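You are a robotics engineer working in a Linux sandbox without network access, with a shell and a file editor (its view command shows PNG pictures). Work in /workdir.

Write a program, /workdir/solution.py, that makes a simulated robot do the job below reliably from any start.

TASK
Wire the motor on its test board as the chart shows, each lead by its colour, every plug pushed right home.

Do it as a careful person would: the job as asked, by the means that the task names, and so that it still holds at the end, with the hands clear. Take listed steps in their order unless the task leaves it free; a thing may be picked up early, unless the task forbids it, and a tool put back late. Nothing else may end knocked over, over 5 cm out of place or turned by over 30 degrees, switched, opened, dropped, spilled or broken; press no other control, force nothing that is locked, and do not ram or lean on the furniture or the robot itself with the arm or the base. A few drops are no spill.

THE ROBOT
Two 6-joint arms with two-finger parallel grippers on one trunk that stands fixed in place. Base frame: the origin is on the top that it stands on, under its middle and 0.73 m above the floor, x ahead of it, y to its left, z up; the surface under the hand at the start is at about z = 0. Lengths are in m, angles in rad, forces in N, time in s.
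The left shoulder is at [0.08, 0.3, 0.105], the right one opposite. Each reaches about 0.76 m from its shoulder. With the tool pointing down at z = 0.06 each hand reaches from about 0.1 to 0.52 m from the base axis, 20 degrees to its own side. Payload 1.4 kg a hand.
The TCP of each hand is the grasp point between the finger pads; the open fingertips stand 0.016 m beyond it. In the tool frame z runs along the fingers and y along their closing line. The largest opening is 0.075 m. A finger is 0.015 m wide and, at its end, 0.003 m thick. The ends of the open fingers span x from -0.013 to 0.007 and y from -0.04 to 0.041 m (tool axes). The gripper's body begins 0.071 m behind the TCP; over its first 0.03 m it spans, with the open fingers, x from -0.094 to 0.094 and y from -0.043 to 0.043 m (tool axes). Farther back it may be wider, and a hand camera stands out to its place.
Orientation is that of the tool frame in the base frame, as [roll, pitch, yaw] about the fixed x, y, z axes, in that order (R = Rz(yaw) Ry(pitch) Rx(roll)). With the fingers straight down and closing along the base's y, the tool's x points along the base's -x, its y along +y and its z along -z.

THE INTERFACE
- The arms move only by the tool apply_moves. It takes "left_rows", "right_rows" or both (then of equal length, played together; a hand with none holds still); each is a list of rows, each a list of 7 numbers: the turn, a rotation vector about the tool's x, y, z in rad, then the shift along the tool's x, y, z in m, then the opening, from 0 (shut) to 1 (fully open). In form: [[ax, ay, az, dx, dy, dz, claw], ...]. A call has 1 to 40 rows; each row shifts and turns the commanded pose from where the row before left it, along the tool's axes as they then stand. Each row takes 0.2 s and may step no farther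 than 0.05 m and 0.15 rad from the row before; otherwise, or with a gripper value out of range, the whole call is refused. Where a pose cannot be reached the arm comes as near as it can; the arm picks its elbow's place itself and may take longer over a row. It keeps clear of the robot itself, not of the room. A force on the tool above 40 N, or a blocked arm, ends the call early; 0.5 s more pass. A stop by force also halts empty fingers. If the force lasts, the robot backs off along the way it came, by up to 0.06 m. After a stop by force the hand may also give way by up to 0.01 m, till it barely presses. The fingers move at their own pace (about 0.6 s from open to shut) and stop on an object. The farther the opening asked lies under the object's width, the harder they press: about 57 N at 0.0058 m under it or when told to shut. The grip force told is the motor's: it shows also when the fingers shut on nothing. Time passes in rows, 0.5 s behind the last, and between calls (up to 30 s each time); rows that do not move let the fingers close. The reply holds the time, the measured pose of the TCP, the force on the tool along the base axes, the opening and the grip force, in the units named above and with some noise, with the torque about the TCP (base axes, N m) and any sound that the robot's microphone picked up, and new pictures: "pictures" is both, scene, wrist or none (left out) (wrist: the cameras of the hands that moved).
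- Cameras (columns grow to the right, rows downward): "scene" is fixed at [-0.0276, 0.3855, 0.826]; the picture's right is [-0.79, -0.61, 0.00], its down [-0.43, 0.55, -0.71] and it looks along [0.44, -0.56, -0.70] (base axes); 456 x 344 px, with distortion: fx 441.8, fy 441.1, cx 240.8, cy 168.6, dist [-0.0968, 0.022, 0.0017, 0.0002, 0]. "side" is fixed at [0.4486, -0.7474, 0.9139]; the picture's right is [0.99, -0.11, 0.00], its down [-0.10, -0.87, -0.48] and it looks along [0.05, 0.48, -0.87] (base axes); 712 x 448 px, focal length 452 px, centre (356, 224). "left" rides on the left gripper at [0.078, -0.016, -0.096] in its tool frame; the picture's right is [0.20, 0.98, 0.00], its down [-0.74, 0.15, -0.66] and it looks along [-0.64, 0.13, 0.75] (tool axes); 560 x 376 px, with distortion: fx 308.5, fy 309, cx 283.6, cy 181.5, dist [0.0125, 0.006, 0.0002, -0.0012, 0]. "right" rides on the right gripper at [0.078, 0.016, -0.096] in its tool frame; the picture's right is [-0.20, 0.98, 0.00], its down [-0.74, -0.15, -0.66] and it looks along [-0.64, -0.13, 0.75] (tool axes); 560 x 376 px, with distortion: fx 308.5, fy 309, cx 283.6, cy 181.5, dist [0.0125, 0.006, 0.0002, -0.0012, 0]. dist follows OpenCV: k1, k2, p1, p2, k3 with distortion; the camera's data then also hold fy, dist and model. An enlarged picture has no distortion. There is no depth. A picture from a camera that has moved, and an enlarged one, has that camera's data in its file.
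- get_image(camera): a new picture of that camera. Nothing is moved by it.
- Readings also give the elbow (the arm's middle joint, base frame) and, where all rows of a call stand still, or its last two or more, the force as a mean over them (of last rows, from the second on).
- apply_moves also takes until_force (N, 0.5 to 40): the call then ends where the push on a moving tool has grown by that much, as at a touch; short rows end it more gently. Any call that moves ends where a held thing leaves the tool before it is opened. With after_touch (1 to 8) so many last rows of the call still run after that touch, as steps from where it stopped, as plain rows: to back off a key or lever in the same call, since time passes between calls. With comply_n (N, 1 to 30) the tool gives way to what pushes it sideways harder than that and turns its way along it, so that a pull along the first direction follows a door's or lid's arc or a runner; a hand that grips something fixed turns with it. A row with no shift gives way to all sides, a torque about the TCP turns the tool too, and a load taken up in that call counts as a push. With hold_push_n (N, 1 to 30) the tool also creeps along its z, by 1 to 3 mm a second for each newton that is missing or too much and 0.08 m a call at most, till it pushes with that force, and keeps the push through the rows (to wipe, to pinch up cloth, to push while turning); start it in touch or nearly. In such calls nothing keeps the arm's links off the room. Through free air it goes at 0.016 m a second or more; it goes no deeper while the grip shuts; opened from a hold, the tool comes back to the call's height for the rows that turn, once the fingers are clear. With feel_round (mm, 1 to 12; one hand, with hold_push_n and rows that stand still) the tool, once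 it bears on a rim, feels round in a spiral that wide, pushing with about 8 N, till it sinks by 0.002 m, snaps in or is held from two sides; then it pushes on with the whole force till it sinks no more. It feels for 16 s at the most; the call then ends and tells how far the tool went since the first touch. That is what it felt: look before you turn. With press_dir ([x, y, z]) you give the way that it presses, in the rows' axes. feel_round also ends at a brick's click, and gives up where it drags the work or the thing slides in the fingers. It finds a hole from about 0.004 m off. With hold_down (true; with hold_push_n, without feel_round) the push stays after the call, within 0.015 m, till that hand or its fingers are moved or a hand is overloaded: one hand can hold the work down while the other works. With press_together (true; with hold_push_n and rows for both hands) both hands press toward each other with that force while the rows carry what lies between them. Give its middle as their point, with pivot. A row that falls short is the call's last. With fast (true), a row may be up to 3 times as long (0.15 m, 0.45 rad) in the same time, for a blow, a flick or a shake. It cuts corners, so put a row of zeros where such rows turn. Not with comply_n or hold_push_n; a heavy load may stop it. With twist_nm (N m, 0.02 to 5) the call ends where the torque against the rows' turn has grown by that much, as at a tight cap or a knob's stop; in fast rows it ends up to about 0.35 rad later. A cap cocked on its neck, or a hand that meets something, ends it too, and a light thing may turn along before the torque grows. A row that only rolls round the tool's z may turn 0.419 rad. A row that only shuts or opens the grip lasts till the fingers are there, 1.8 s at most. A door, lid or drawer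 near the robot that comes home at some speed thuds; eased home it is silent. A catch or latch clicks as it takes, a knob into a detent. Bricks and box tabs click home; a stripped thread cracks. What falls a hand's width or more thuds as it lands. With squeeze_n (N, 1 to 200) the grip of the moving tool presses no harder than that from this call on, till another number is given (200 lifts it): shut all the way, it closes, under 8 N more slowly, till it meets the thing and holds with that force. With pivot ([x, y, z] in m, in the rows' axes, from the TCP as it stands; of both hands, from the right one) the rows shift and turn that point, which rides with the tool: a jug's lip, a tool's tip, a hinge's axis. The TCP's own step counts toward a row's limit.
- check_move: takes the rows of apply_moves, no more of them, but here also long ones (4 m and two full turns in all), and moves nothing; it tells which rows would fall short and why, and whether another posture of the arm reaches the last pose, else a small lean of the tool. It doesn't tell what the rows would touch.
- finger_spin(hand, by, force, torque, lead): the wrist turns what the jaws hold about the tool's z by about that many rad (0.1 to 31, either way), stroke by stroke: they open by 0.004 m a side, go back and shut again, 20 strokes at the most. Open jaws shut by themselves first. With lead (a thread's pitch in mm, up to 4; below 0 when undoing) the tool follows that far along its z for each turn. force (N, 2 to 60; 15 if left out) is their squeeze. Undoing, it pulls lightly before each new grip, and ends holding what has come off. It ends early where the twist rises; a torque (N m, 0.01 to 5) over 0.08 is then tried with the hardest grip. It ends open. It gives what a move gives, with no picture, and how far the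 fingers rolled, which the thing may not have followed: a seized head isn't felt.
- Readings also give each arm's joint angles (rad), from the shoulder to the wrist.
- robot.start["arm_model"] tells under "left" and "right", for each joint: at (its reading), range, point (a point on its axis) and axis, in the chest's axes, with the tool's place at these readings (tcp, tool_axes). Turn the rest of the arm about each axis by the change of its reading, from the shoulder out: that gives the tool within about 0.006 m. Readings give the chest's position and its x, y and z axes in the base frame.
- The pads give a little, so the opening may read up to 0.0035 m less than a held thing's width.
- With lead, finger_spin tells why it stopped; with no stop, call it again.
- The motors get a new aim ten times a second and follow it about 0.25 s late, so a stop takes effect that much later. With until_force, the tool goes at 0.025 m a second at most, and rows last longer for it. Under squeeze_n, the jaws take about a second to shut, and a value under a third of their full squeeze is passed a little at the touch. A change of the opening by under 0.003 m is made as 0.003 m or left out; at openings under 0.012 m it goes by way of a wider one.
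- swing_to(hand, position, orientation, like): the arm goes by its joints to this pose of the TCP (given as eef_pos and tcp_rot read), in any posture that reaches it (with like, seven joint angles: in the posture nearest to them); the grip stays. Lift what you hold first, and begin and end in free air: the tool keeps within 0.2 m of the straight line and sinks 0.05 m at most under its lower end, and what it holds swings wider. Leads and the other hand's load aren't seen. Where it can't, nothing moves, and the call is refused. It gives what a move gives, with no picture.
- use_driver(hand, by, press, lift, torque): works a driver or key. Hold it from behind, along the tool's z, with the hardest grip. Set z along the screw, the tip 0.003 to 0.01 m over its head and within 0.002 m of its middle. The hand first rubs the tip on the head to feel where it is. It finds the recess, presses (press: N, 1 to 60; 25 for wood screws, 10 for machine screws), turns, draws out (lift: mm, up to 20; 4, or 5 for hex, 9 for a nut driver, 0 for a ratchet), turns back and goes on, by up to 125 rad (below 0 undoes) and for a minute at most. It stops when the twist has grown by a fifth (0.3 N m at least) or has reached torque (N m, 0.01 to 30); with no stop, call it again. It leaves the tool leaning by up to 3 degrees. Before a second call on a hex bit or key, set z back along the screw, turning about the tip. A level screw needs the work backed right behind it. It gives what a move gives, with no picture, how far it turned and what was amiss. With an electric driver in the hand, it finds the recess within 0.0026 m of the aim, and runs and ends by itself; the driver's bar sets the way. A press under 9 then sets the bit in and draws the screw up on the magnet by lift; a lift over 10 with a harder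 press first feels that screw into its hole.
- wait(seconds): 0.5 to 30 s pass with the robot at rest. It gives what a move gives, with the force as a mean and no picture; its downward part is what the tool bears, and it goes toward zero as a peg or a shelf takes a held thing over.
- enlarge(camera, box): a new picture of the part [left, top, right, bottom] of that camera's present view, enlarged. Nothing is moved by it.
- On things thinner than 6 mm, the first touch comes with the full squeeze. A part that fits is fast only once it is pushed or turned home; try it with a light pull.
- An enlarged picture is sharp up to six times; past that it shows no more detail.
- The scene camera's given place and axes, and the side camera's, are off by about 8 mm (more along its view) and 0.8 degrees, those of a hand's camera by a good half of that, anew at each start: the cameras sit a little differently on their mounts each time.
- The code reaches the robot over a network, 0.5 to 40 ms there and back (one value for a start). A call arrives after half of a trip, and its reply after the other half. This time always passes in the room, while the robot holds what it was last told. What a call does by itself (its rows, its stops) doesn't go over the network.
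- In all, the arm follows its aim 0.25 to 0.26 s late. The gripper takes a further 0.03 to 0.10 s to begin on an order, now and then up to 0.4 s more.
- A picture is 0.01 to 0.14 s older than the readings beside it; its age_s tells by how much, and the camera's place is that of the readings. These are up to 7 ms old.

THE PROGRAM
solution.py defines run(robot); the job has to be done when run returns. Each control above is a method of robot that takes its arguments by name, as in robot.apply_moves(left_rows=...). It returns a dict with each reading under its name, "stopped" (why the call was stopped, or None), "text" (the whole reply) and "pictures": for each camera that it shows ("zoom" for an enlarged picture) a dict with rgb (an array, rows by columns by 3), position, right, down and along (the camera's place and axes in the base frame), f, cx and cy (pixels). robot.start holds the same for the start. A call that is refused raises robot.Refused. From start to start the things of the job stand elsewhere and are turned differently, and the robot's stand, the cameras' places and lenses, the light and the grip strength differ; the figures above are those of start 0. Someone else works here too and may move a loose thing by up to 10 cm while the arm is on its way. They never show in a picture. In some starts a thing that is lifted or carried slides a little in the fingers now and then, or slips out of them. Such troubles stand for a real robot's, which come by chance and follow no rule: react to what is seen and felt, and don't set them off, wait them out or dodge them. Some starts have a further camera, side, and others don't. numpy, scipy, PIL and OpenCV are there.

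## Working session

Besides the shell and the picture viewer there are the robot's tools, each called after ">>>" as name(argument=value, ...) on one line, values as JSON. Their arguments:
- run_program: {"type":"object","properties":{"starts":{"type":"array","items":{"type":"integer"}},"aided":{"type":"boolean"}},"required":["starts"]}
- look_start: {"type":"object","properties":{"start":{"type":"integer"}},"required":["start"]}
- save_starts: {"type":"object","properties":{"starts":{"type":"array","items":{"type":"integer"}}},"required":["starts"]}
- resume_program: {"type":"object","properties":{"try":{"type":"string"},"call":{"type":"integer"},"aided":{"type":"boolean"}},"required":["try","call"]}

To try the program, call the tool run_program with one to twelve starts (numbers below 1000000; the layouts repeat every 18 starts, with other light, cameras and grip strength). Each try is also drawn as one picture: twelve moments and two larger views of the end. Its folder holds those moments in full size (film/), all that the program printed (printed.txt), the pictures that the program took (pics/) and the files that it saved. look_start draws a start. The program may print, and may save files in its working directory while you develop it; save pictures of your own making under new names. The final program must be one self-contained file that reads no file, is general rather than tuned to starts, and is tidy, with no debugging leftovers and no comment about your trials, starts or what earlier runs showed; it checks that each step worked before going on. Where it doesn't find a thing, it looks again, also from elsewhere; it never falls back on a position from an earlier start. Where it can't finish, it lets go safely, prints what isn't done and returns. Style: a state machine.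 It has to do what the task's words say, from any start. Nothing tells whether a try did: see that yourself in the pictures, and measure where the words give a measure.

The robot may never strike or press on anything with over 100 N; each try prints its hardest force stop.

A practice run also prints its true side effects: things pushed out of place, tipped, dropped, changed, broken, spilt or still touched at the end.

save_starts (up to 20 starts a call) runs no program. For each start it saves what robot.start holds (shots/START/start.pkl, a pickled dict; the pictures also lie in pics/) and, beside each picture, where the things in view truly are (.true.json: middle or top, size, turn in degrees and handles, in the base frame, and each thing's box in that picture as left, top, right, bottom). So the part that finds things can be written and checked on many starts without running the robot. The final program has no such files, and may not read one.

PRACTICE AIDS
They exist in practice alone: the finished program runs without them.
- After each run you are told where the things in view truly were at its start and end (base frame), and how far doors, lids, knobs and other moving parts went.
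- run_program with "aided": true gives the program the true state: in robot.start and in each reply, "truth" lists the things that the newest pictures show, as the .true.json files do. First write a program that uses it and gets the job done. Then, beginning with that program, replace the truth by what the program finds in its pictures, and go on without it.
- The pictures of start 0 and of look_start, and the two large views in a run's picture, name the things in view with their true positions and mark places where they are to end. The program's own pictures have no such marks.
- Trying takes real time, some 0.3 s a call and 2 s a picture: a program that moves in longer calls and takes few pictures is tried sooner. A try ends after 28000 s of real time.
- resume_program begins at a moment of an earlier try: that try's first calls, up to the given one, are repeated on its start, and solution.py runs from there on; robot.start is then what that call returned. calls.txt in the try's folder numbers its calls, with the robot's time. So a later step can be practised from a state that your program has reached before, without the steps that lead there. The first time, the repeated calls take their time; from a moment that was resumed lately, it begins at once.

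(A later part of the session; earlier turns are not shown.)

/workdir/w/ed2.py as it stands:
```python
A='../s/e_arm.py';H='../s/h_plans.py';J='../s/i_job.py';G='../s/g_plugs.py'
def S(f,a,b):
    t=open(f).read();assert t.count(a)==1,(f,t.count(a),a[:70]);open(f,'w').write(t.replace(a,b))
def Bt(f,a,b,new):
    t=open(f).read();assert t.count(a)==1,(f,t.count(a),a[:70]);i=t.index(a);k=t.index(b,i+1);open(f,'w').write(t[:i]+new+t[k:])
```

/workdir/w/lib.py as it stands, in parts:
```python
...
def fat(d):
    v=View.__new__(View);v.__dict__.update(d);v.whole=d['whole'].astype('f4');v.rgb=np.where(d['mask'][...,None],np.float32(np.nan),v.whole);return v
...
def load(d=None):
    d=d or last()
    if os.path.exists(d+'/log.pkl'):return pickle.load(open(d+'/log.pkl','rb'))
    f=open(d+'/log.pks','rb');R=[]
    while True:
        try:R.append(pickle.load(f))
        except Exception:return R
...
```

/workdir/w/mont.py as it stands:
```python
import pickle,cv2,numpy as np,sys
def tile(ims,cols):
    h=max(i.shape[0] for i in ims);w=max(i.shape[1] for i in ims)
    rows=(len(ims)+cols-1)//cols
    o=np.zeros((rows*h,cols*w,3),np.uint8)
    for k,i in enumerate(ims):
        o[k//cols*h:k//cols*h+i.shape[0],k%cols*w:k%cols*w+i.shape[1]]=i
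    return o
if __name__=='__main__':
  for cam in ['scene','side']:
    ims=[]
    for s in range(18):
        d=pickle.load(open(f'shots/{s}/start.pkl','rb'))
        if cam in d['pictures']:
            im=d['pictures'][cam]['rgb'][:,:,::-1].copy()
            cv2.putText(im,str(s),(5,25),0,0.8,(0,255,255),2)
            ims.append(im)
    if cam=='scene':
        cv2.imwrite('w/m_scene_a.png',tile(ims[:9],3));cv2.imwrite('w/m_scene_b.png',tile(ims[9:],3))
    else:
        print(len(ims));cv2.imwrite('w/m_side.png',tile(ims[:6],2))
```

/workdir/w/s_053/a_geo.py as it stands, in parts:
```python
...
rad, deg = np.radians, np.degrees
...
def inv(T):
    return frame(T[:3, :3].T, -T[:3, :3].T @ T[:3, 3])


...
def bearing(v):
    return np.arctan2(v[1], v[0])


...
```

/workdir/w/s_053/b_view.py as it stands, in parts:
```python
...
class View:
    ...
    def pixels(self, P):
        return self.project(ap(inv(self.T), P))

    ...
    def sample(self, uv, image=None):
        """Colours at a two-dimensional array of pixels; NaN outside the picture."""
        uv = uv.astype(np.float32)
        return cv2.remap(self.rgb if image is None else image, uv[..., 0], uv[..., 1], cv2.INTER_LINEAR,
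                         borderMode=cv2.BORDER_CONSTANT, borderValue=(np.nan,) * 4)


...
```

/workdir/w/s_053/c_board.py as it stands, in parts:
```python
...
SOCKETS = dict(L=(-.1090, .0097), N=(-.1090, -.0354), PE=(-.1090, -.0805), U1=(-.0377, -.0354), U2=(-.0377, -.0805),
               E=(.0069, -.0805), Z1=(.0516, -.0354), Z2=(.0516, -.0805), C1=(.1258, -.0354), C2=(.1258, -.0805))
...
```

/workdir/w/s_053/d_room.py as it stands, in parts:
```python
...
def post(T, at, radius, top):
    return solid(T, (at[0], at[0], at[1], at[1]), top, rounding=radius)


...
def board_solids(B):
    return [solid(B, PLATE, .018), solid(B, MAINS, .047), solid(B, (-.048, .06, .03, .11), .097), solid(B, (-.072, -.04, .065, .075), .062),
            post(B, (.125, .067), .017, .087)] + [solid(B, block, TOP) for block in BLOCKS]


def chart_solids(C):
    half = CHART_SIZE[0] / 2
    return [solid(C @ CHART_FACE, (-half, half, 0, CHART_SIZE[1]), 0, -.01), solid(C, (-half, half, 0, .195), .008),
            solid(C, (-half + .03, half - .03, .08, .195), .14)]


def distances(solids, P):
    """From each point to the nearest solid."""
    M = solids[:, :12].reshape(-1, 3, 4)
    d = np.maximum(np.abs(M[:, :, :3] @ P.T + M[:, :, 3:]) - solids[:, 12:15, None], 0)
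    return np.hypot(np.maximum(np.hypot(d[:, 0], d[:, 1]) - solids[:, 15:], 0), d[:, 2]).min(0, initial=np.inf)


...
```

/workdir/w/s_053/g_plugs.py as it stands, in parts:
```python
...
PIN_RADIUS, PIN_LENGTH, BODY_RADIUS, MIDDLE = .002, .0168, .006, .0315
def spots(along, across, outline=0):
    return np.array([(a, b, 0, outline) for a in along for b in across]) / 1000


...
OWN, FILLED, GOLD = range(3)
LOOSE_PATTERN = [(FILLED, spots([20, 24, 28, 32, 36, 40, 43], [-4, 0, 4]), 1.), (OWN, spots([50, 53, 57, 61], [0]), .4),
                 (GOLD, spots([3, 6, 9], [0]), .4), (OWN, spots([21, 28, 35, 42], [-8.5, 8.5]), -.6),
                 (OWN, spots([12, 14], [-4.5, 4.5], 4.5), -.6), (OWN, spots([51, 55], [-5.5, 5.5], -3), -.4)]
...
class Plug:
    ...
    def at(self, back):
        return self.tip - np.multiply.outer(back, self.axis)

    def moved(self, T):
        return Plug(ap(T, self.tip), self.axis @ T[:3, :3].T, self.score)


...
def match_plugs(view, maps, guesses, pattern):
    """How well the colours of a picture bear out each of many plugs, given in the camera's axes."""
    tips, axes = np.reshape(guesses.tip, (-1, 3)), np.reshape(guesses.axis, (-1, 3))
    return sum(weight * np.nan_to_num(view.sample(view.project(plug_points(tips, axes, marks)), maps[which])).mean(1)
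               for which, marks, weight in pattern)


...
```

View /workdir/w/a.png

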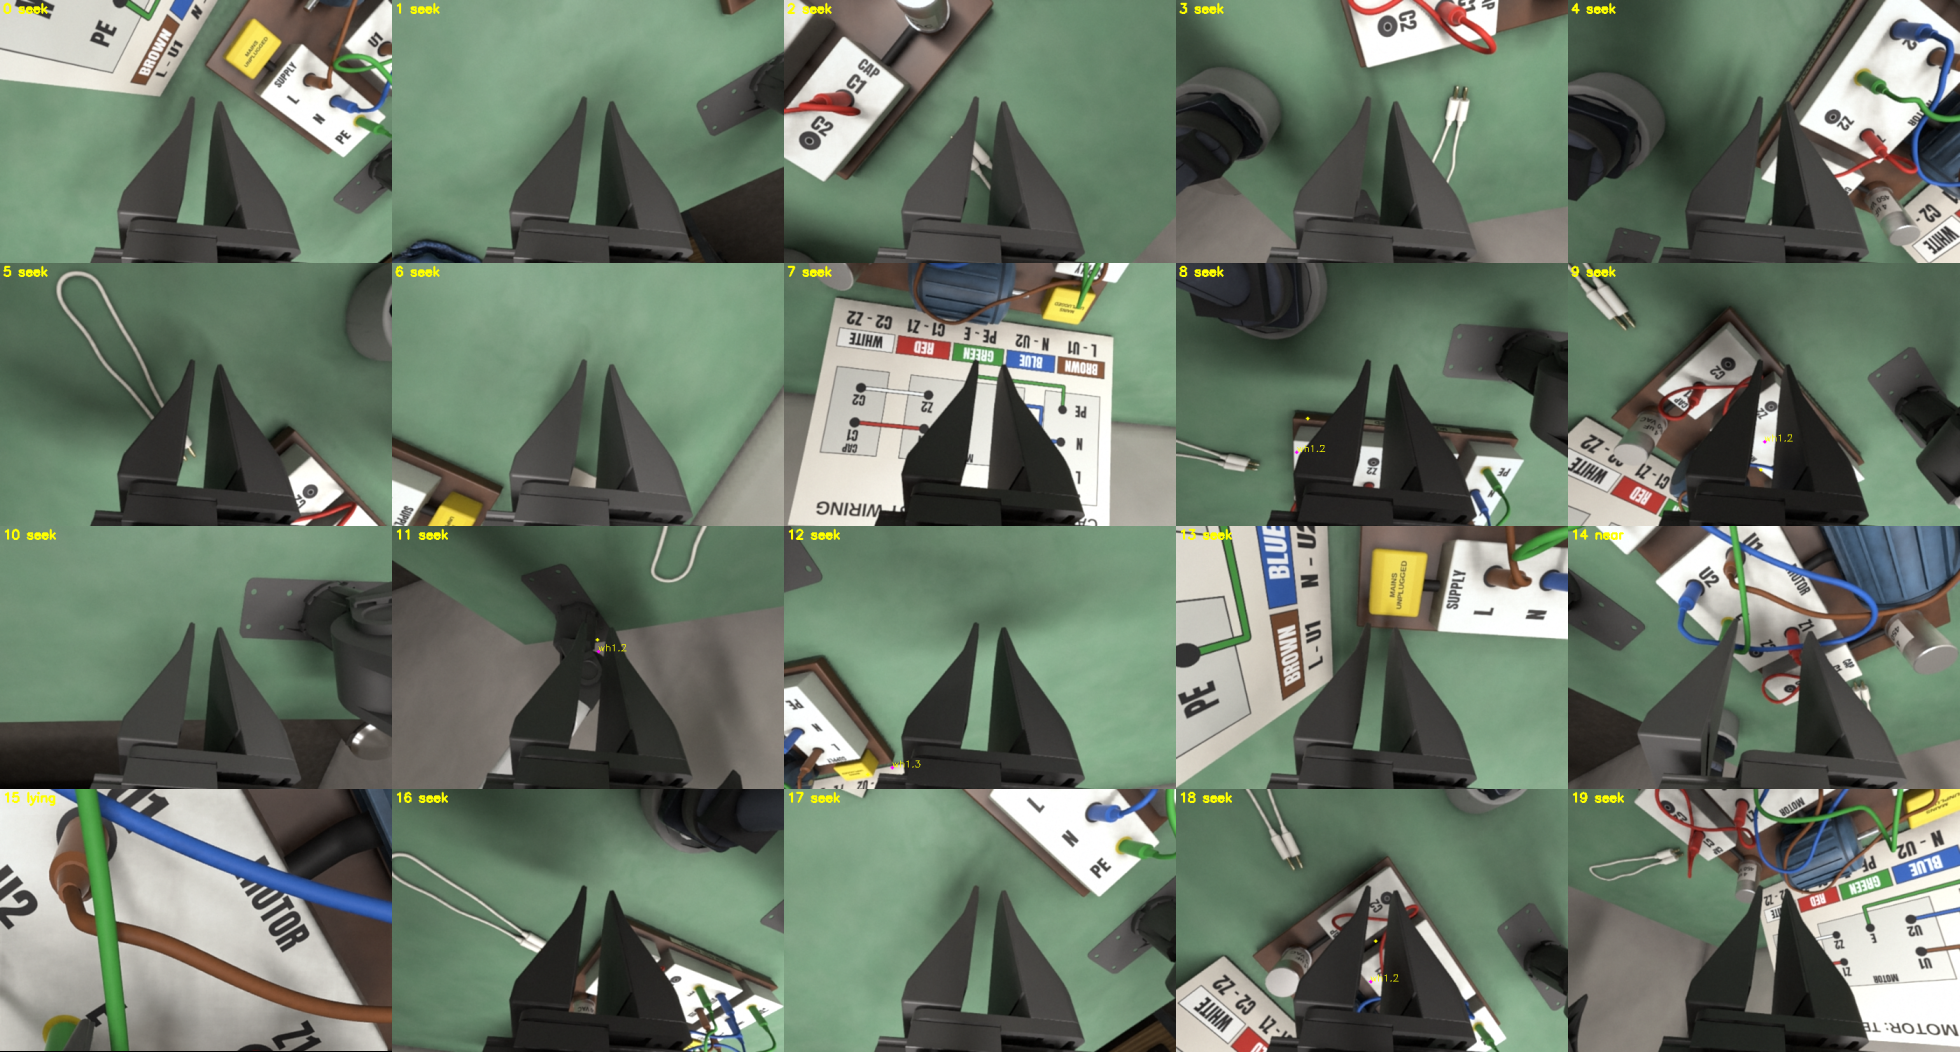

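```bash
cd /workdir/w; cat > e.py <<'E'
from ed2 import *
Bt(G,"LOOSE_PATTERN = [","HELD_PATTERN = ",'''LOOSE_PATTERN = [(FILLED, spots([20, 24, 28, 32, 36, 40, 43], [-4, 0, 4]), 1.), (OWN, spots([50, 53, 57, 61], [0]), .4), (GOLD, spots([3, 6, 9], [0]), .4)]
FLANKS = [[(OWN, spots([21, 28, 35, 42], [8.5 * side]), -.3), (OWN, spots([12, 14], [4.5 * side], 4.5), -.3),
           (OWN, spots([51, 55], [5.5 * side], -3), -.2)] for side in (-1, 1)]
PAST_A_TWIN = [[(OWN, spots([21, 28, 35, 42], [22 * side]), -.6), (OWN, spots([0, 62], [6.5 * side]), -.4)] for side in (-1, 1)]
''')
S(G,"def find_loose(",'''def match_loose(view, maps, guesses):
    """The same for loose plugs. These are free on both flanks, or touch the lead's other plug with one."""
    own, left, right, past_left, past_right = (match_plugs(view, maps, guesses, pattern) for pattern in (LOOSE_PATTERN, *FLANKS, *PAST_A_TWIN))
    return own + np.maximum(left + right, np.maximum(2 * left + past_right, 2 * right + past_left) - .2)


def find_loose(''')
S(G,"match_plugs(view, maps, guesses.moved(inv(view.T)), LOOSE_PATTERN)","match_loose(view, maps, guesses.moved(inv(view.T)))")
S(G,"match_plugs(view, maps, plug, LOOSE_PATTERN)[0] > 1.15","match_loose(view, maps, plug)[0] > 1.15")
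E
python3 e.py; cat > t68.py <<'E'
exec(open('/workdir/w/lib.py').read())
R=pickle.load(open('white40.pkl','rb'));tr=np.array([[.252,-.079,.006],[.264,-.084,.006]])
for n,r in enumerate(R):
    if r['tag']=='lying':continue
    v=fat(r['v']);B=r['B'];sup=np.array(board_solids(B));scr=np.array(chart_solids(r['C'])[:1]+[post(B,SOCKETS[k],BODY_RADIUS,.09) for k in r['seated'] if k!=r['socket']])
    ps=find_loose(v,'white',sup,scr)
    vis=not np.isnan(v.sample(v.pixels(tr[None]))).any()
    print(n,'VIS' if vis else '   ',*[f"{p.score:.2f} "+('T%.0f/%.0f'%(1000*np.linalg.norm(p.at(MIDDLE)-tr,axis=1).min(),deg(bearing(p.axis))) if np.linalg.norm(p.at(MIDDLE)-tr,axis=1).min()<.025 else 'f%.0f'%(1000*distances(sup,p.at(MIDDLE)[None])[0])) for p in ps if p.score>1.1],sep=' | ')
E
python3 t68.py
```

```text
0 |     | 1.13 f6
1 |     | 1.14 f550
2 |    
3 | VIS
4 |     | 1.11 f6
5 |    
6 |     | 1.10 f6
7 |    
8 | VIS | 1.27 f11 | 1.23 f4 | 1.18 f4 | 1.16 f0 | 1.15 f6
9 | VIS | 1.22 f6 | 1.19 f6 | 1.18 f101
10 |    
11 |     | 1.21 f431
12 |     | 1.32 f28
13 |    
14 | VIS | 1.13 f6
16 | VIS | 1.14 T6/74 | 1.14 f88 | 1.13 f3 | 1.13 f4
17 |     | 1.17 f6 | 1.10 f404
18 | VIS | 1.21 f6 | 1.14 f6 | 1.14 f187
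19 | VIS
20 |    
21 |    
22 |    
23 | VIS | 1.26 f6
24 | VIS
25 |    
26 |    
27 |     | 1.17 f5
28 |     | 1.22 f151
29 |    
30 |    
31 |    
32 |     | 1.12 f533
33 |     | 1.10 f6
34 |    
35 | VIS | 1.18 T7/76
36 |    
37 | VIS | 1.14 f303
38 |     | 1.16 f242 | 1.15 f4
39 |    
40 | VIS | 1.22 f6
41 | VIS | 1.31 f11 | 1.16 f10 | 1.12 f6
42 |     | 1.12 f6
43 |    
44 | VIS | 1.25 f6 | 1.13 T7/-73
47 | VIS | 1.50 T2/79 | 1.12 T4/62
48 | VIS
49 |    
50 | VIS | 1.14 f6 | 1.12 T6/91
51 | VIS
52 | VIS | 1.23 f6 | 1.21 f6 | 1.15 f0
53 |     | 1.28 f6 | 1.17 f6
54 | VIS
55 |     | 1.15 f6 | 1.11 f6
56 |    
57 |    
58 |    
59 |     | 1.18 f6
```

```bash
cd /workdir; ls; wc -l s/*; ls w | head -150; ls runs | tail -20
```

```text
__pycache__
log.txt
pics
runs
s
shots
solution.py
start0
w
   113 s/a_geo.py
    75 s/b_view.py
   144 s/c_board.py
    55 s/d_room.py
   324 s/e_arm.py
   102 s/f_calib.py
   232 s/g_plugs.py
   185 s/h_plans.py
   836 s/i_job.py
  2066 total
a.png
b.png
b2.py
ba.py
base.py
c.py
c1.py
c2.py
cal0.pkl
cal1.pkl
dev.py
e.py
e1.py
e2.py
e3.py
e4.py
ed.py
ed2.py
ex.py
ex2.py
f.py
g.py
g2.py
g_old.py
guard.pkl
h_old.py
i_old.py
k1.py
k2.py
k3.py
k4.py
kin.py
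l.sh
last.sh
lay.py
layouts.pkl
lib.py
m_scene_a.png
m_scene_b.png
m_side.png
mk.sh
mk2.sh
model.py
mont.py
o.py
o0.pkl
o1.pkl
o1.txt
o2.txt
odd.py
probe.py
res.pkl
s_039
s_040
s_042
s_043
s_044
s_049
s_053
s_ctx5
sol_039.py
sol_042.py
sol_043.py
t.py
t1.py
t10.py
t11.py
t12.py
t13.py
t14.py
t15.py
t16.py
t17.py
t18.py
t19.py
t2.py
t20.py
t21.py
t22.py
t23.py
t24.py
t25.py
t26.py
t27.py
t28.py
t29.py
t3.py
t30.py
t31.py
t32.py
t33.py
t34.py
t35.py
t36.py
t37.py
t38.py
t39.py
t4.py
t40.py
t41.py
t5.py
t50.py
t51.py
t52.py
t53.py
t54.py
t55.py
t56.py
t57.py
t6.py
t60.py
t60.txt
t61.py
t62.py
t62.txt
t62b.txt
t63.py
t64.py
t65.py
t66.py
t67.py
t68.py
t7.py
t8.py
t9.py
vis.py
vis2.py
white40.pkl
x1.py
x1.txt
x10.py
x11.py
x2.py
x2.txt
x3.py
x4.py
x5.py
x6.py
x7.py
x8.py
x9.py
xbase.py
049_start46
049_start53
050_start0
051_start1
052_start40
052_start41
052_start47
052_start54
052_start64
052_start71
052_start82
052_start89
053_start40
053_start47
053_start54
053_start64
053_start65
053_start71
053_start82
053_start89
```

```bash
cd /workdir; cat s/g_plugs.py
```

```text
# --------------------------------------------------------------- the plugs
# The plug's side, from the pin's tip to the cable: how far back, and the radius there.
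PROFILE = np.array([(0, 1), (2.5, 1.9), (16.8, 1.9), (16.8, 5.5), (17.3, 6), (44.7, 6), (46.8, 4.5), (46.8, 3.8), (54.8, 2.6)]) / 1000
PIN_RADIUS, PIN_LENGTH, BODY_RADIUS, MIDDLE = .002, .0168, .006, .0315


def spots(along, across, outline=0):
    return np.array([(a, b, 0, outline) for a in along for b in across]) / 1000


# What a plug looks like: which of the colour maps is meant, marks as plug_points takes them, and a weight.
OWN, FILLED, GOLD = range(3)
LOOSE_PATTERN = [(FILLED, spots([20, 24, 28, 32, 36, 40, 43], [-4, 0, 4]), 1.), (OWN, spots([50, 53, 57, 61], [0]), .4), (GOLD, spots([3, 6, 9], [0]), .4)]
FLANKS = [[(OWN, spots([21, 28, 35, 42], [8.5 * side]), -.3), (OWN, spots([12, 14], [4.5 * side], 4.5), -.3),
           (OWN, spots([51, 55], [5.5 * side], -3), -.2)] for side in (-1, 1)]
PAST_A_TWIN = [[(OWN, spots([21, 28, 35, 42], [22 * side]), -.6), (OWN, spots([0, 62], [6.5 * side]), -.4)] for side in (-1, 1)]
HELD_PATTERN = [(OWN, spots([20, 23, 26, 32], [-4.5, 0, 4.5]), 1.), (GOLD, spots([-3, -6], [0]), -.7), (GOLD, spots([2, 5, 8], [0]), .3),
                (OWN, spots([17.5], [-3, 3], 4), .4), (OWN, spots([15], [-4, 4], 4.5), -.5), (OWN, spots([20, 23, 26], [-7.5, 7.5]), -.5)]


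class Plug:
    """A plug by its pin's tip and its direction toward that tip."""

    def __init__(self, tip, axis, score=0.):
        self.tip, self.axis, self.score = np.asarray(tip, float), unit(axis), score

    def at(self, back):
        return self.tip - np.multiply.outer(back, self.axis)

    def moved(self, T):
        return Plug(ap(T, self.tip), self.axis @ T[:3, :3].T, self.score)


def plug_points(tip, axis, marks):
    """Points of plugs seen from the origin. A mark is: back from the tip, across the view, toward the camera, toward the tip's outline."""
    across = unit(np.cross(axis, tip))[..., None, :]
    tip, axis = tip[..., None, :], axis[..., None, :]
    middle = tip - marks[:, :1] * axis
    away = np.sign((middle * axis).sum(-1, keepdims=True))
    return middle + marks[:, 1:2] * across + (marks[:, 2:3] + away * marks[:, 3:]) * np.cross(axis, across)


def plug_edges(profile=PROFILE):
    """Marks on the plug's outline and ridges, each with a second one a little way along its edge."""
    tip, nose, root, front, shoulder, taper, rear, cone, end = profile
    pairs = []
    for a, b, count in ((nose, root, 5), (shoulder, taper, 14), (cone, end, 4)):
        pairs += [[(*(a + (t + dt) * (b - a)) * [1, side], 0, 0) for dt in (0, .02)] for t in np.linspace(.12, .85, count) for side in (-1, 1)]
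    for (s, r), angles in ((front, (22, 35, 45, 55, 62, 118, 125, 135, 145, 158)), (tip, (60, 75, 90, 105, 120))):
        pairs += [[(s, r * np.cos(a), 0, r * np.sin(a)) for a in rad([b, b + 3])] for b in angles]
    for (s, r), angles in ((taper, range(45, 136, 15)), (rear, range(45, 136, 15)), (end, (65, 90, 115))):
        pairs += [[(s, r * np.cos(a), r * np.sin(a), 0) for a in rad([b, b + 3])] for b in angles]
    return np.swapaxes(pairs, 0, 1)


def colour_maps(rgb, colour, blur):
    """Where a picture has a plug's own colour, the same with the glint along its body filled in, and where it is gold."""
    own, gold = (cv2.GaussianBlur(likeness(rgb, name), (0, 0), blur) for name in (colour, 'gold'))
    return [own, own if colour == 'white' else cv2.morphologyEx(own, cv2.MORPH_CLOSE, cv2.getStructuringElement(cv2.MORPH_ELLIPSE, (7, 7))), gold]


def match_plugs(view, maps, guesses, pattern):
    """How well the colours of a picture bear out each of many plugs, given in the camera's axes."""
    tips, axes = np.reshape(guesses.tip, (-1, 3)), np.reshape(guesses.axis, (-1, 3))
    return sum(weight * np.nan_to_num(view.sample(view.project(plug_points(tips, axes, marks)), maps[which])).mean(1)
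               for which, marks, weight in pattern)


def match_loose(view, maps, guesses):
    """The same for loose plugs. These are free on both flanks, or touch the lead's other plug with one."""
    own, left, right, past_left, past_right = (match_plugs(view, maps, guesses, pattern) for pattern in (LOOSE_PATTERN, *FLANKS, *PAST_A_TWIN))
    return own + np.maximum(left + right, np.maximum(2 * left + past_right, 2 * right + past_left) - .2)


def find_loose(view, colour, supports, screens):
    """Plugs of a colour that seem to lie level on the table or the `supports` and not behind the `screens`; the best first."""
    maps, eye = colour_maps(view.rgb, colour, .7), view.T[:3, 3]
    depths = np.array([cv2.distanceTransform((maps[which] > .5).astype(np.uint8), cv2.DIST_L2, 5) for which in (OWN, FILLED)])
    ridges = depths * ((depths >= 2.5) & (depths > ndi.maximum_filter(depths, (1, 5, 5)) - .7))
    depth = np.where(ridges[0] > 0, *ridges)
    rows, columns = np.nonzero(depth)
    if not len(rows):
        return []
    rays = view.rays(np.c_[columns, rows])
    girth = depth[rows, columns] / view.f[0] * eye[2] / np.maximum(-rays[:, 2], 1e-3) * (rays @ view.T[:3, 2]) ** 1.5 / BODY_RADIUS
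    rays = rays[(girth > .55) & (girth < 2.5) & (rays[:, 2] < -.2)]
    rays = rays[::1 + len(rays) // 500]
    hits = cast(eye, rays, np.r_[supports, screens])
    middles = (hits + rays * BODY_RADIUS / rays[:, 2:])[(distances(screens, hits) > .002) & (np.linalg.norm(hits - eye, axis=1) < .7)]
    if not len(middles):
        return []

    def match(middles, yaws):
        middles, yaws = np.repeat(middles, len(yaws), 0), np.tile(yaws, len(middles))
        axes = np.c_[np.cos(yaws), np.sin(yaws), 0 * yaws]
        guesses = Plug(middles + MIDDLE * axes, axes)
        guesses.score = match_loose(view, maps, guesses.moved(inv(view.T)))
        return guesses

    rough, plugs = match(middles, rad(np.arange(0, 360, 10))), []
    free = rough.score > .7
    while free.any() and len(plugs) < 5:
        i = np.argmax(rough.score * free)
        middle = rough.at(MIDDLE)[i]
        near = grid(-.006, .0061, -.002, .0021, .001, 0).reshape(-1, 3) @ rotv(UP * bearing(rough.axis[i])).T
        fine = match(middle + near, bearing(rough.axis[i]) + rad(np.arange(-8, 9, 2)))
        best = fine.score > fine.score.max() - .02
        unmistakable = colour != 'white' and middle[0] > 0 and distances(supports, middle[None])[0] > .02
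        plugs.append(Plug(fine.tip[best].mean(0), fine.axis[best].mean(0), fine.score.max() + .22 * unmistakable))
        free &= np.linalg.norm(np.cross(rough.at(MIDDLE) - middle, rough.axis[i]), axis=1) + \
            np.maximum(np.abs((rough.at(MIDDLE) - middle) @ rough.axis[i]) - .025, 0) > .008
    return sorted(plugs, key=lambda plug: -plug.score)


def trace_plug(view, images, plug, marks, reach):
    """Near each mark the edge that the images share: its pixel, its normal and how distinct it is."""
    uv, beside = (view.project(plug_points(plug.tip, plug.axis, m)) for m in marks)
    normal = unit(beside - uv) @ [[0, 1], [-1, 0]]
    offsets = np.arange(-reach - 2, reach + 2, .5)
    slopes = [np.nan_to_num(np.linalg.norm(np.gradient(view.sample(uv[:, None] + normal[:, None] * offsets[:, None], image), axis=1), axis=2))
              for image in images]
    slope = np.sum(slopes, 0)
    shared = np.sqrt(np.minimum(slopes, .3)).mean(0) * (1 - .4 * (offsets / reach) ** 2) * (slope == ndi.maximum_filter1d(slope, 5, axis=1))
    near = shared[:, 3:-3].argmax(1)[:, None] + np.arange(7)
    mass = np.take_along_axis(slope, near, 1) ** 3 + 1e-12
    return uv + normal * ((mass * offsets[near]).sum(1) / mass.sum(1))[:, None], normal, ramp(shared.max(1), .15, .35)


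def slide_plug(view, images, plug, marks):
    """The plug moved along its axis to where the images show the most of its edges."""
    tips = plug.at(np.arange(-.006, .006, .0002))
    uv, beside = (view.project(plug_points(tips, plug.axis + 0 * tips, m)) for m in marks)
    step = 1.5 * unit(beside - uv) @ [[0, 1], [-1, 0]]
    slopes = [np.linalg.norm(view.sample(uv + step, image) - view.sample(uv - step, image), axis=2) for image in images]
    return Plug(tips[np.sqrt(np.minimum(np.nan_to_num(slopes), 1.5)).mean((0, 2)).argmax()], plug.axis)


def fit_plug(view, images, plug, marks, penalty, worth=None):
    """Fit a plug, in the camera's axes, to the edges of the images. Its score is the share of the marks that agree."""
    for k, reach in enumerate(view.f[0] / np.linalg.norm(plug.tip) * np.array([.003, .002, .0013, .0008, .0005])):
        if k == 1:
            plug = slide_plug(view, images, plug, marks)
        found, normal, weight = trace_plug(view, images, plug, marks, reach)

        def misses(x):
            guess = Plug(plug.tip + x[:3], plug.axis + x[3:])
            off = ((view.project(plug_points(guess.tip, guess.axis, marks[0])) - found) * normal).sum(1) / (.13 * reach)
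            return np.r_[weight * np.sign(off) * np.sqrt(np.log1p(off ** 2)), penalty(guess), x[3:] @ plug.axis / .01]

        fit = least_squares(misses, np.zeros(6), x_scale=[.001] * 3 + [.02] * 3, method='lm', ftol=1e-3)
        plug = Plug(plug.tip + fit.x[:3], plug.axis + fit.x[3:])
    off = ((view.project(plug_points(plug.tip, plug.axis, marks[0])) - found) * normal).sum(1)
    plug.score = np.average(weight / (1 + (off / .6) ** 2), weights=worth) - .01 * np.sum(np.square(penalty(plug)))
    return plug


def edge_image(view):
    return np.sqrt(cv2.GaussianBlur(view.whole, (0, 0), .7) + 4)


def fit_loose(view, colour, rough):
    """A loose plug's full pose from its outline in an enlarged picture; None if outline and colours do not bear it out."""
    def penalty(plug):
        plug = plug.moved(view.T)
        off = np.array([(plug.at(MIDDLE) - rough.at(MIDDLE))[2] / .003, plug.axis[2] / .06])
        return np.r_[1.5 * np.sign(off) * np.sqrt(np.log1p(off ** 2)), np.cross(plug.axis, rough.axis)[2] / .2]

    image, middle, fits = np.sqrt(cv2.GaussianBlur(view.rgb, (0, 0), .7) + 4), rough.at(MIDDLE), []
    ray, maps = unit(middle - view.T[:3, 3]), colour_maps(view.rgb, colour, 2)
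    for pitch, nearer in ((0, 0), (0, .012), (.3, .006), (-.3, .006)):
        axis = unit(rough.axis + pitch * UP)
        plug = fit_plug(view, [image], Plug(middle - nearer * ray + MIDDLE * axis, axis).moved(inv(view.T)), plug_edges(), penalty)
        if plug.score > .42 and match_loose(view, maps, plug)[0] > 1.15:
            fits.append(plug.moved(view.T))
    return max((plug for plug in fits if np.linalg.norm(plug.at(MIDDLE) - middle) < .025), key=lambda plug: plug.score, default=None)


def fit_standing(view, colour, home):
    """How far a plug stands out of its socket, where it would be `home`, and how well the picture bears that out."""
    home, marks = home.moved(inv(view.T)), plug_edges()
    image = np.sqrt(cv2.GaussianBlur(view.rgb, (0, 0), .7) + 4)

    def penalty(plug):
        return np.r_[np.cross(plug.tip - home.tip, home.axis) / .0003, np.cross(plug.axis, home.axis) / .008]

    plug = max((fit_plug(view, [image], Plug(home.at(out), home.axis), marks[:, marks[0, :, 0] > PIN_LENGTH - 1e-4], penalty)
                for out in (0, .004, .01)), key=lambda plug: plug.score)
    tint = match_plugs(view, colour_maps(view.rgb, colour, 2), plug, LOOSE_PATTERN[:1])[0]
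    return (home.tip - plug.tip) @ home.axis, plug.score * ramp(tint, .2, .5)


GRIP_POINT = np.array([-.003, 0, .01])


def grip_angle(plug):
    """How far a held plug is turned from the fingers' line toward the camera."""
    return np.arctan2(plug.axis[0], plug.axis[2])


def find_held(views, mount, colour, expected, turns):
    """The plug between the fingers, in the tool's axes, from views of one and the same part of the camera's picture.

    It is looked for as `expected`, and turned from that by each of the `turns`."""
    view, images = views[0], [edge_image(view) for view in views]
    maps = np.mean([colour_maps(view.whole, colour, 2) for view in views], 0)
    ahead, y, off = np.reshape(np.meshgrid(np.arange(.024, .05, .001), np.linspace(-.002, .002, 7), np.linspace(-.004, .004, 3)), (3, -1, 1))

    def penalty(plug):
        plug = plug.moved(mount)
        return [plug.at(.035)[1] / .0015, plug.axis[1] / .025, (np.cross(plug.tip - GRIP_POINT, plug.axis)[1] - .002) / .004,
                (grip_angle(plug) - grip_angle(expected)) / rad(20)]

    starts = [expected.moved(inv(mount))]
    for angle in grip_angle(expected) + np.array(turns):
        axis = np.array([np.sin(angle), 0, np.cos(angle)])
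        guesses = Plug(GRIP_POINT + ahead * axis + y * [0, 1, 0] + off * np.cross([0, 1, 0], axis), axis + 0 * y).moved(inv(mount))
        starts.append(Plug(guesses.tip[match_plugs(view, maps, guesses, HELD_PATTERN).argmax()], guesses.axis[0]))
    fits, marks = [], plug_edges()
    back, across, _, outline = marks[0].T
    worth = np.select([back < .001, outline > 0, back < .035], [3, 2, 1], .2)
    fingertips = view.project(ap(inv(mount), (FINGERTIP + [0, .005, 0]) * [(1, -1, 1), (1, 1, 1)]))
    for plug in starts:
        uv = view.project(plug_points(plug.tip, plug.axis, marks[0]))
        free = (np.abs(across) < .0058) | (uv[:, 1] < np.interp(uv[:, 0], *fingertips.T) - 3)
        plug = fit_plug(view, images, plug, marks[:, free], penalty, worth[free])
        plug.score = .7 * plug.score + .3 * match_plugs(view, maps, plug, HELD_PATTERN)[0]
        fits.append(plug.moved(mount))
    DBG[:] = fits  #D
    return max(fits, key=lambda plug: plug.score)
DBG = []  #D
```

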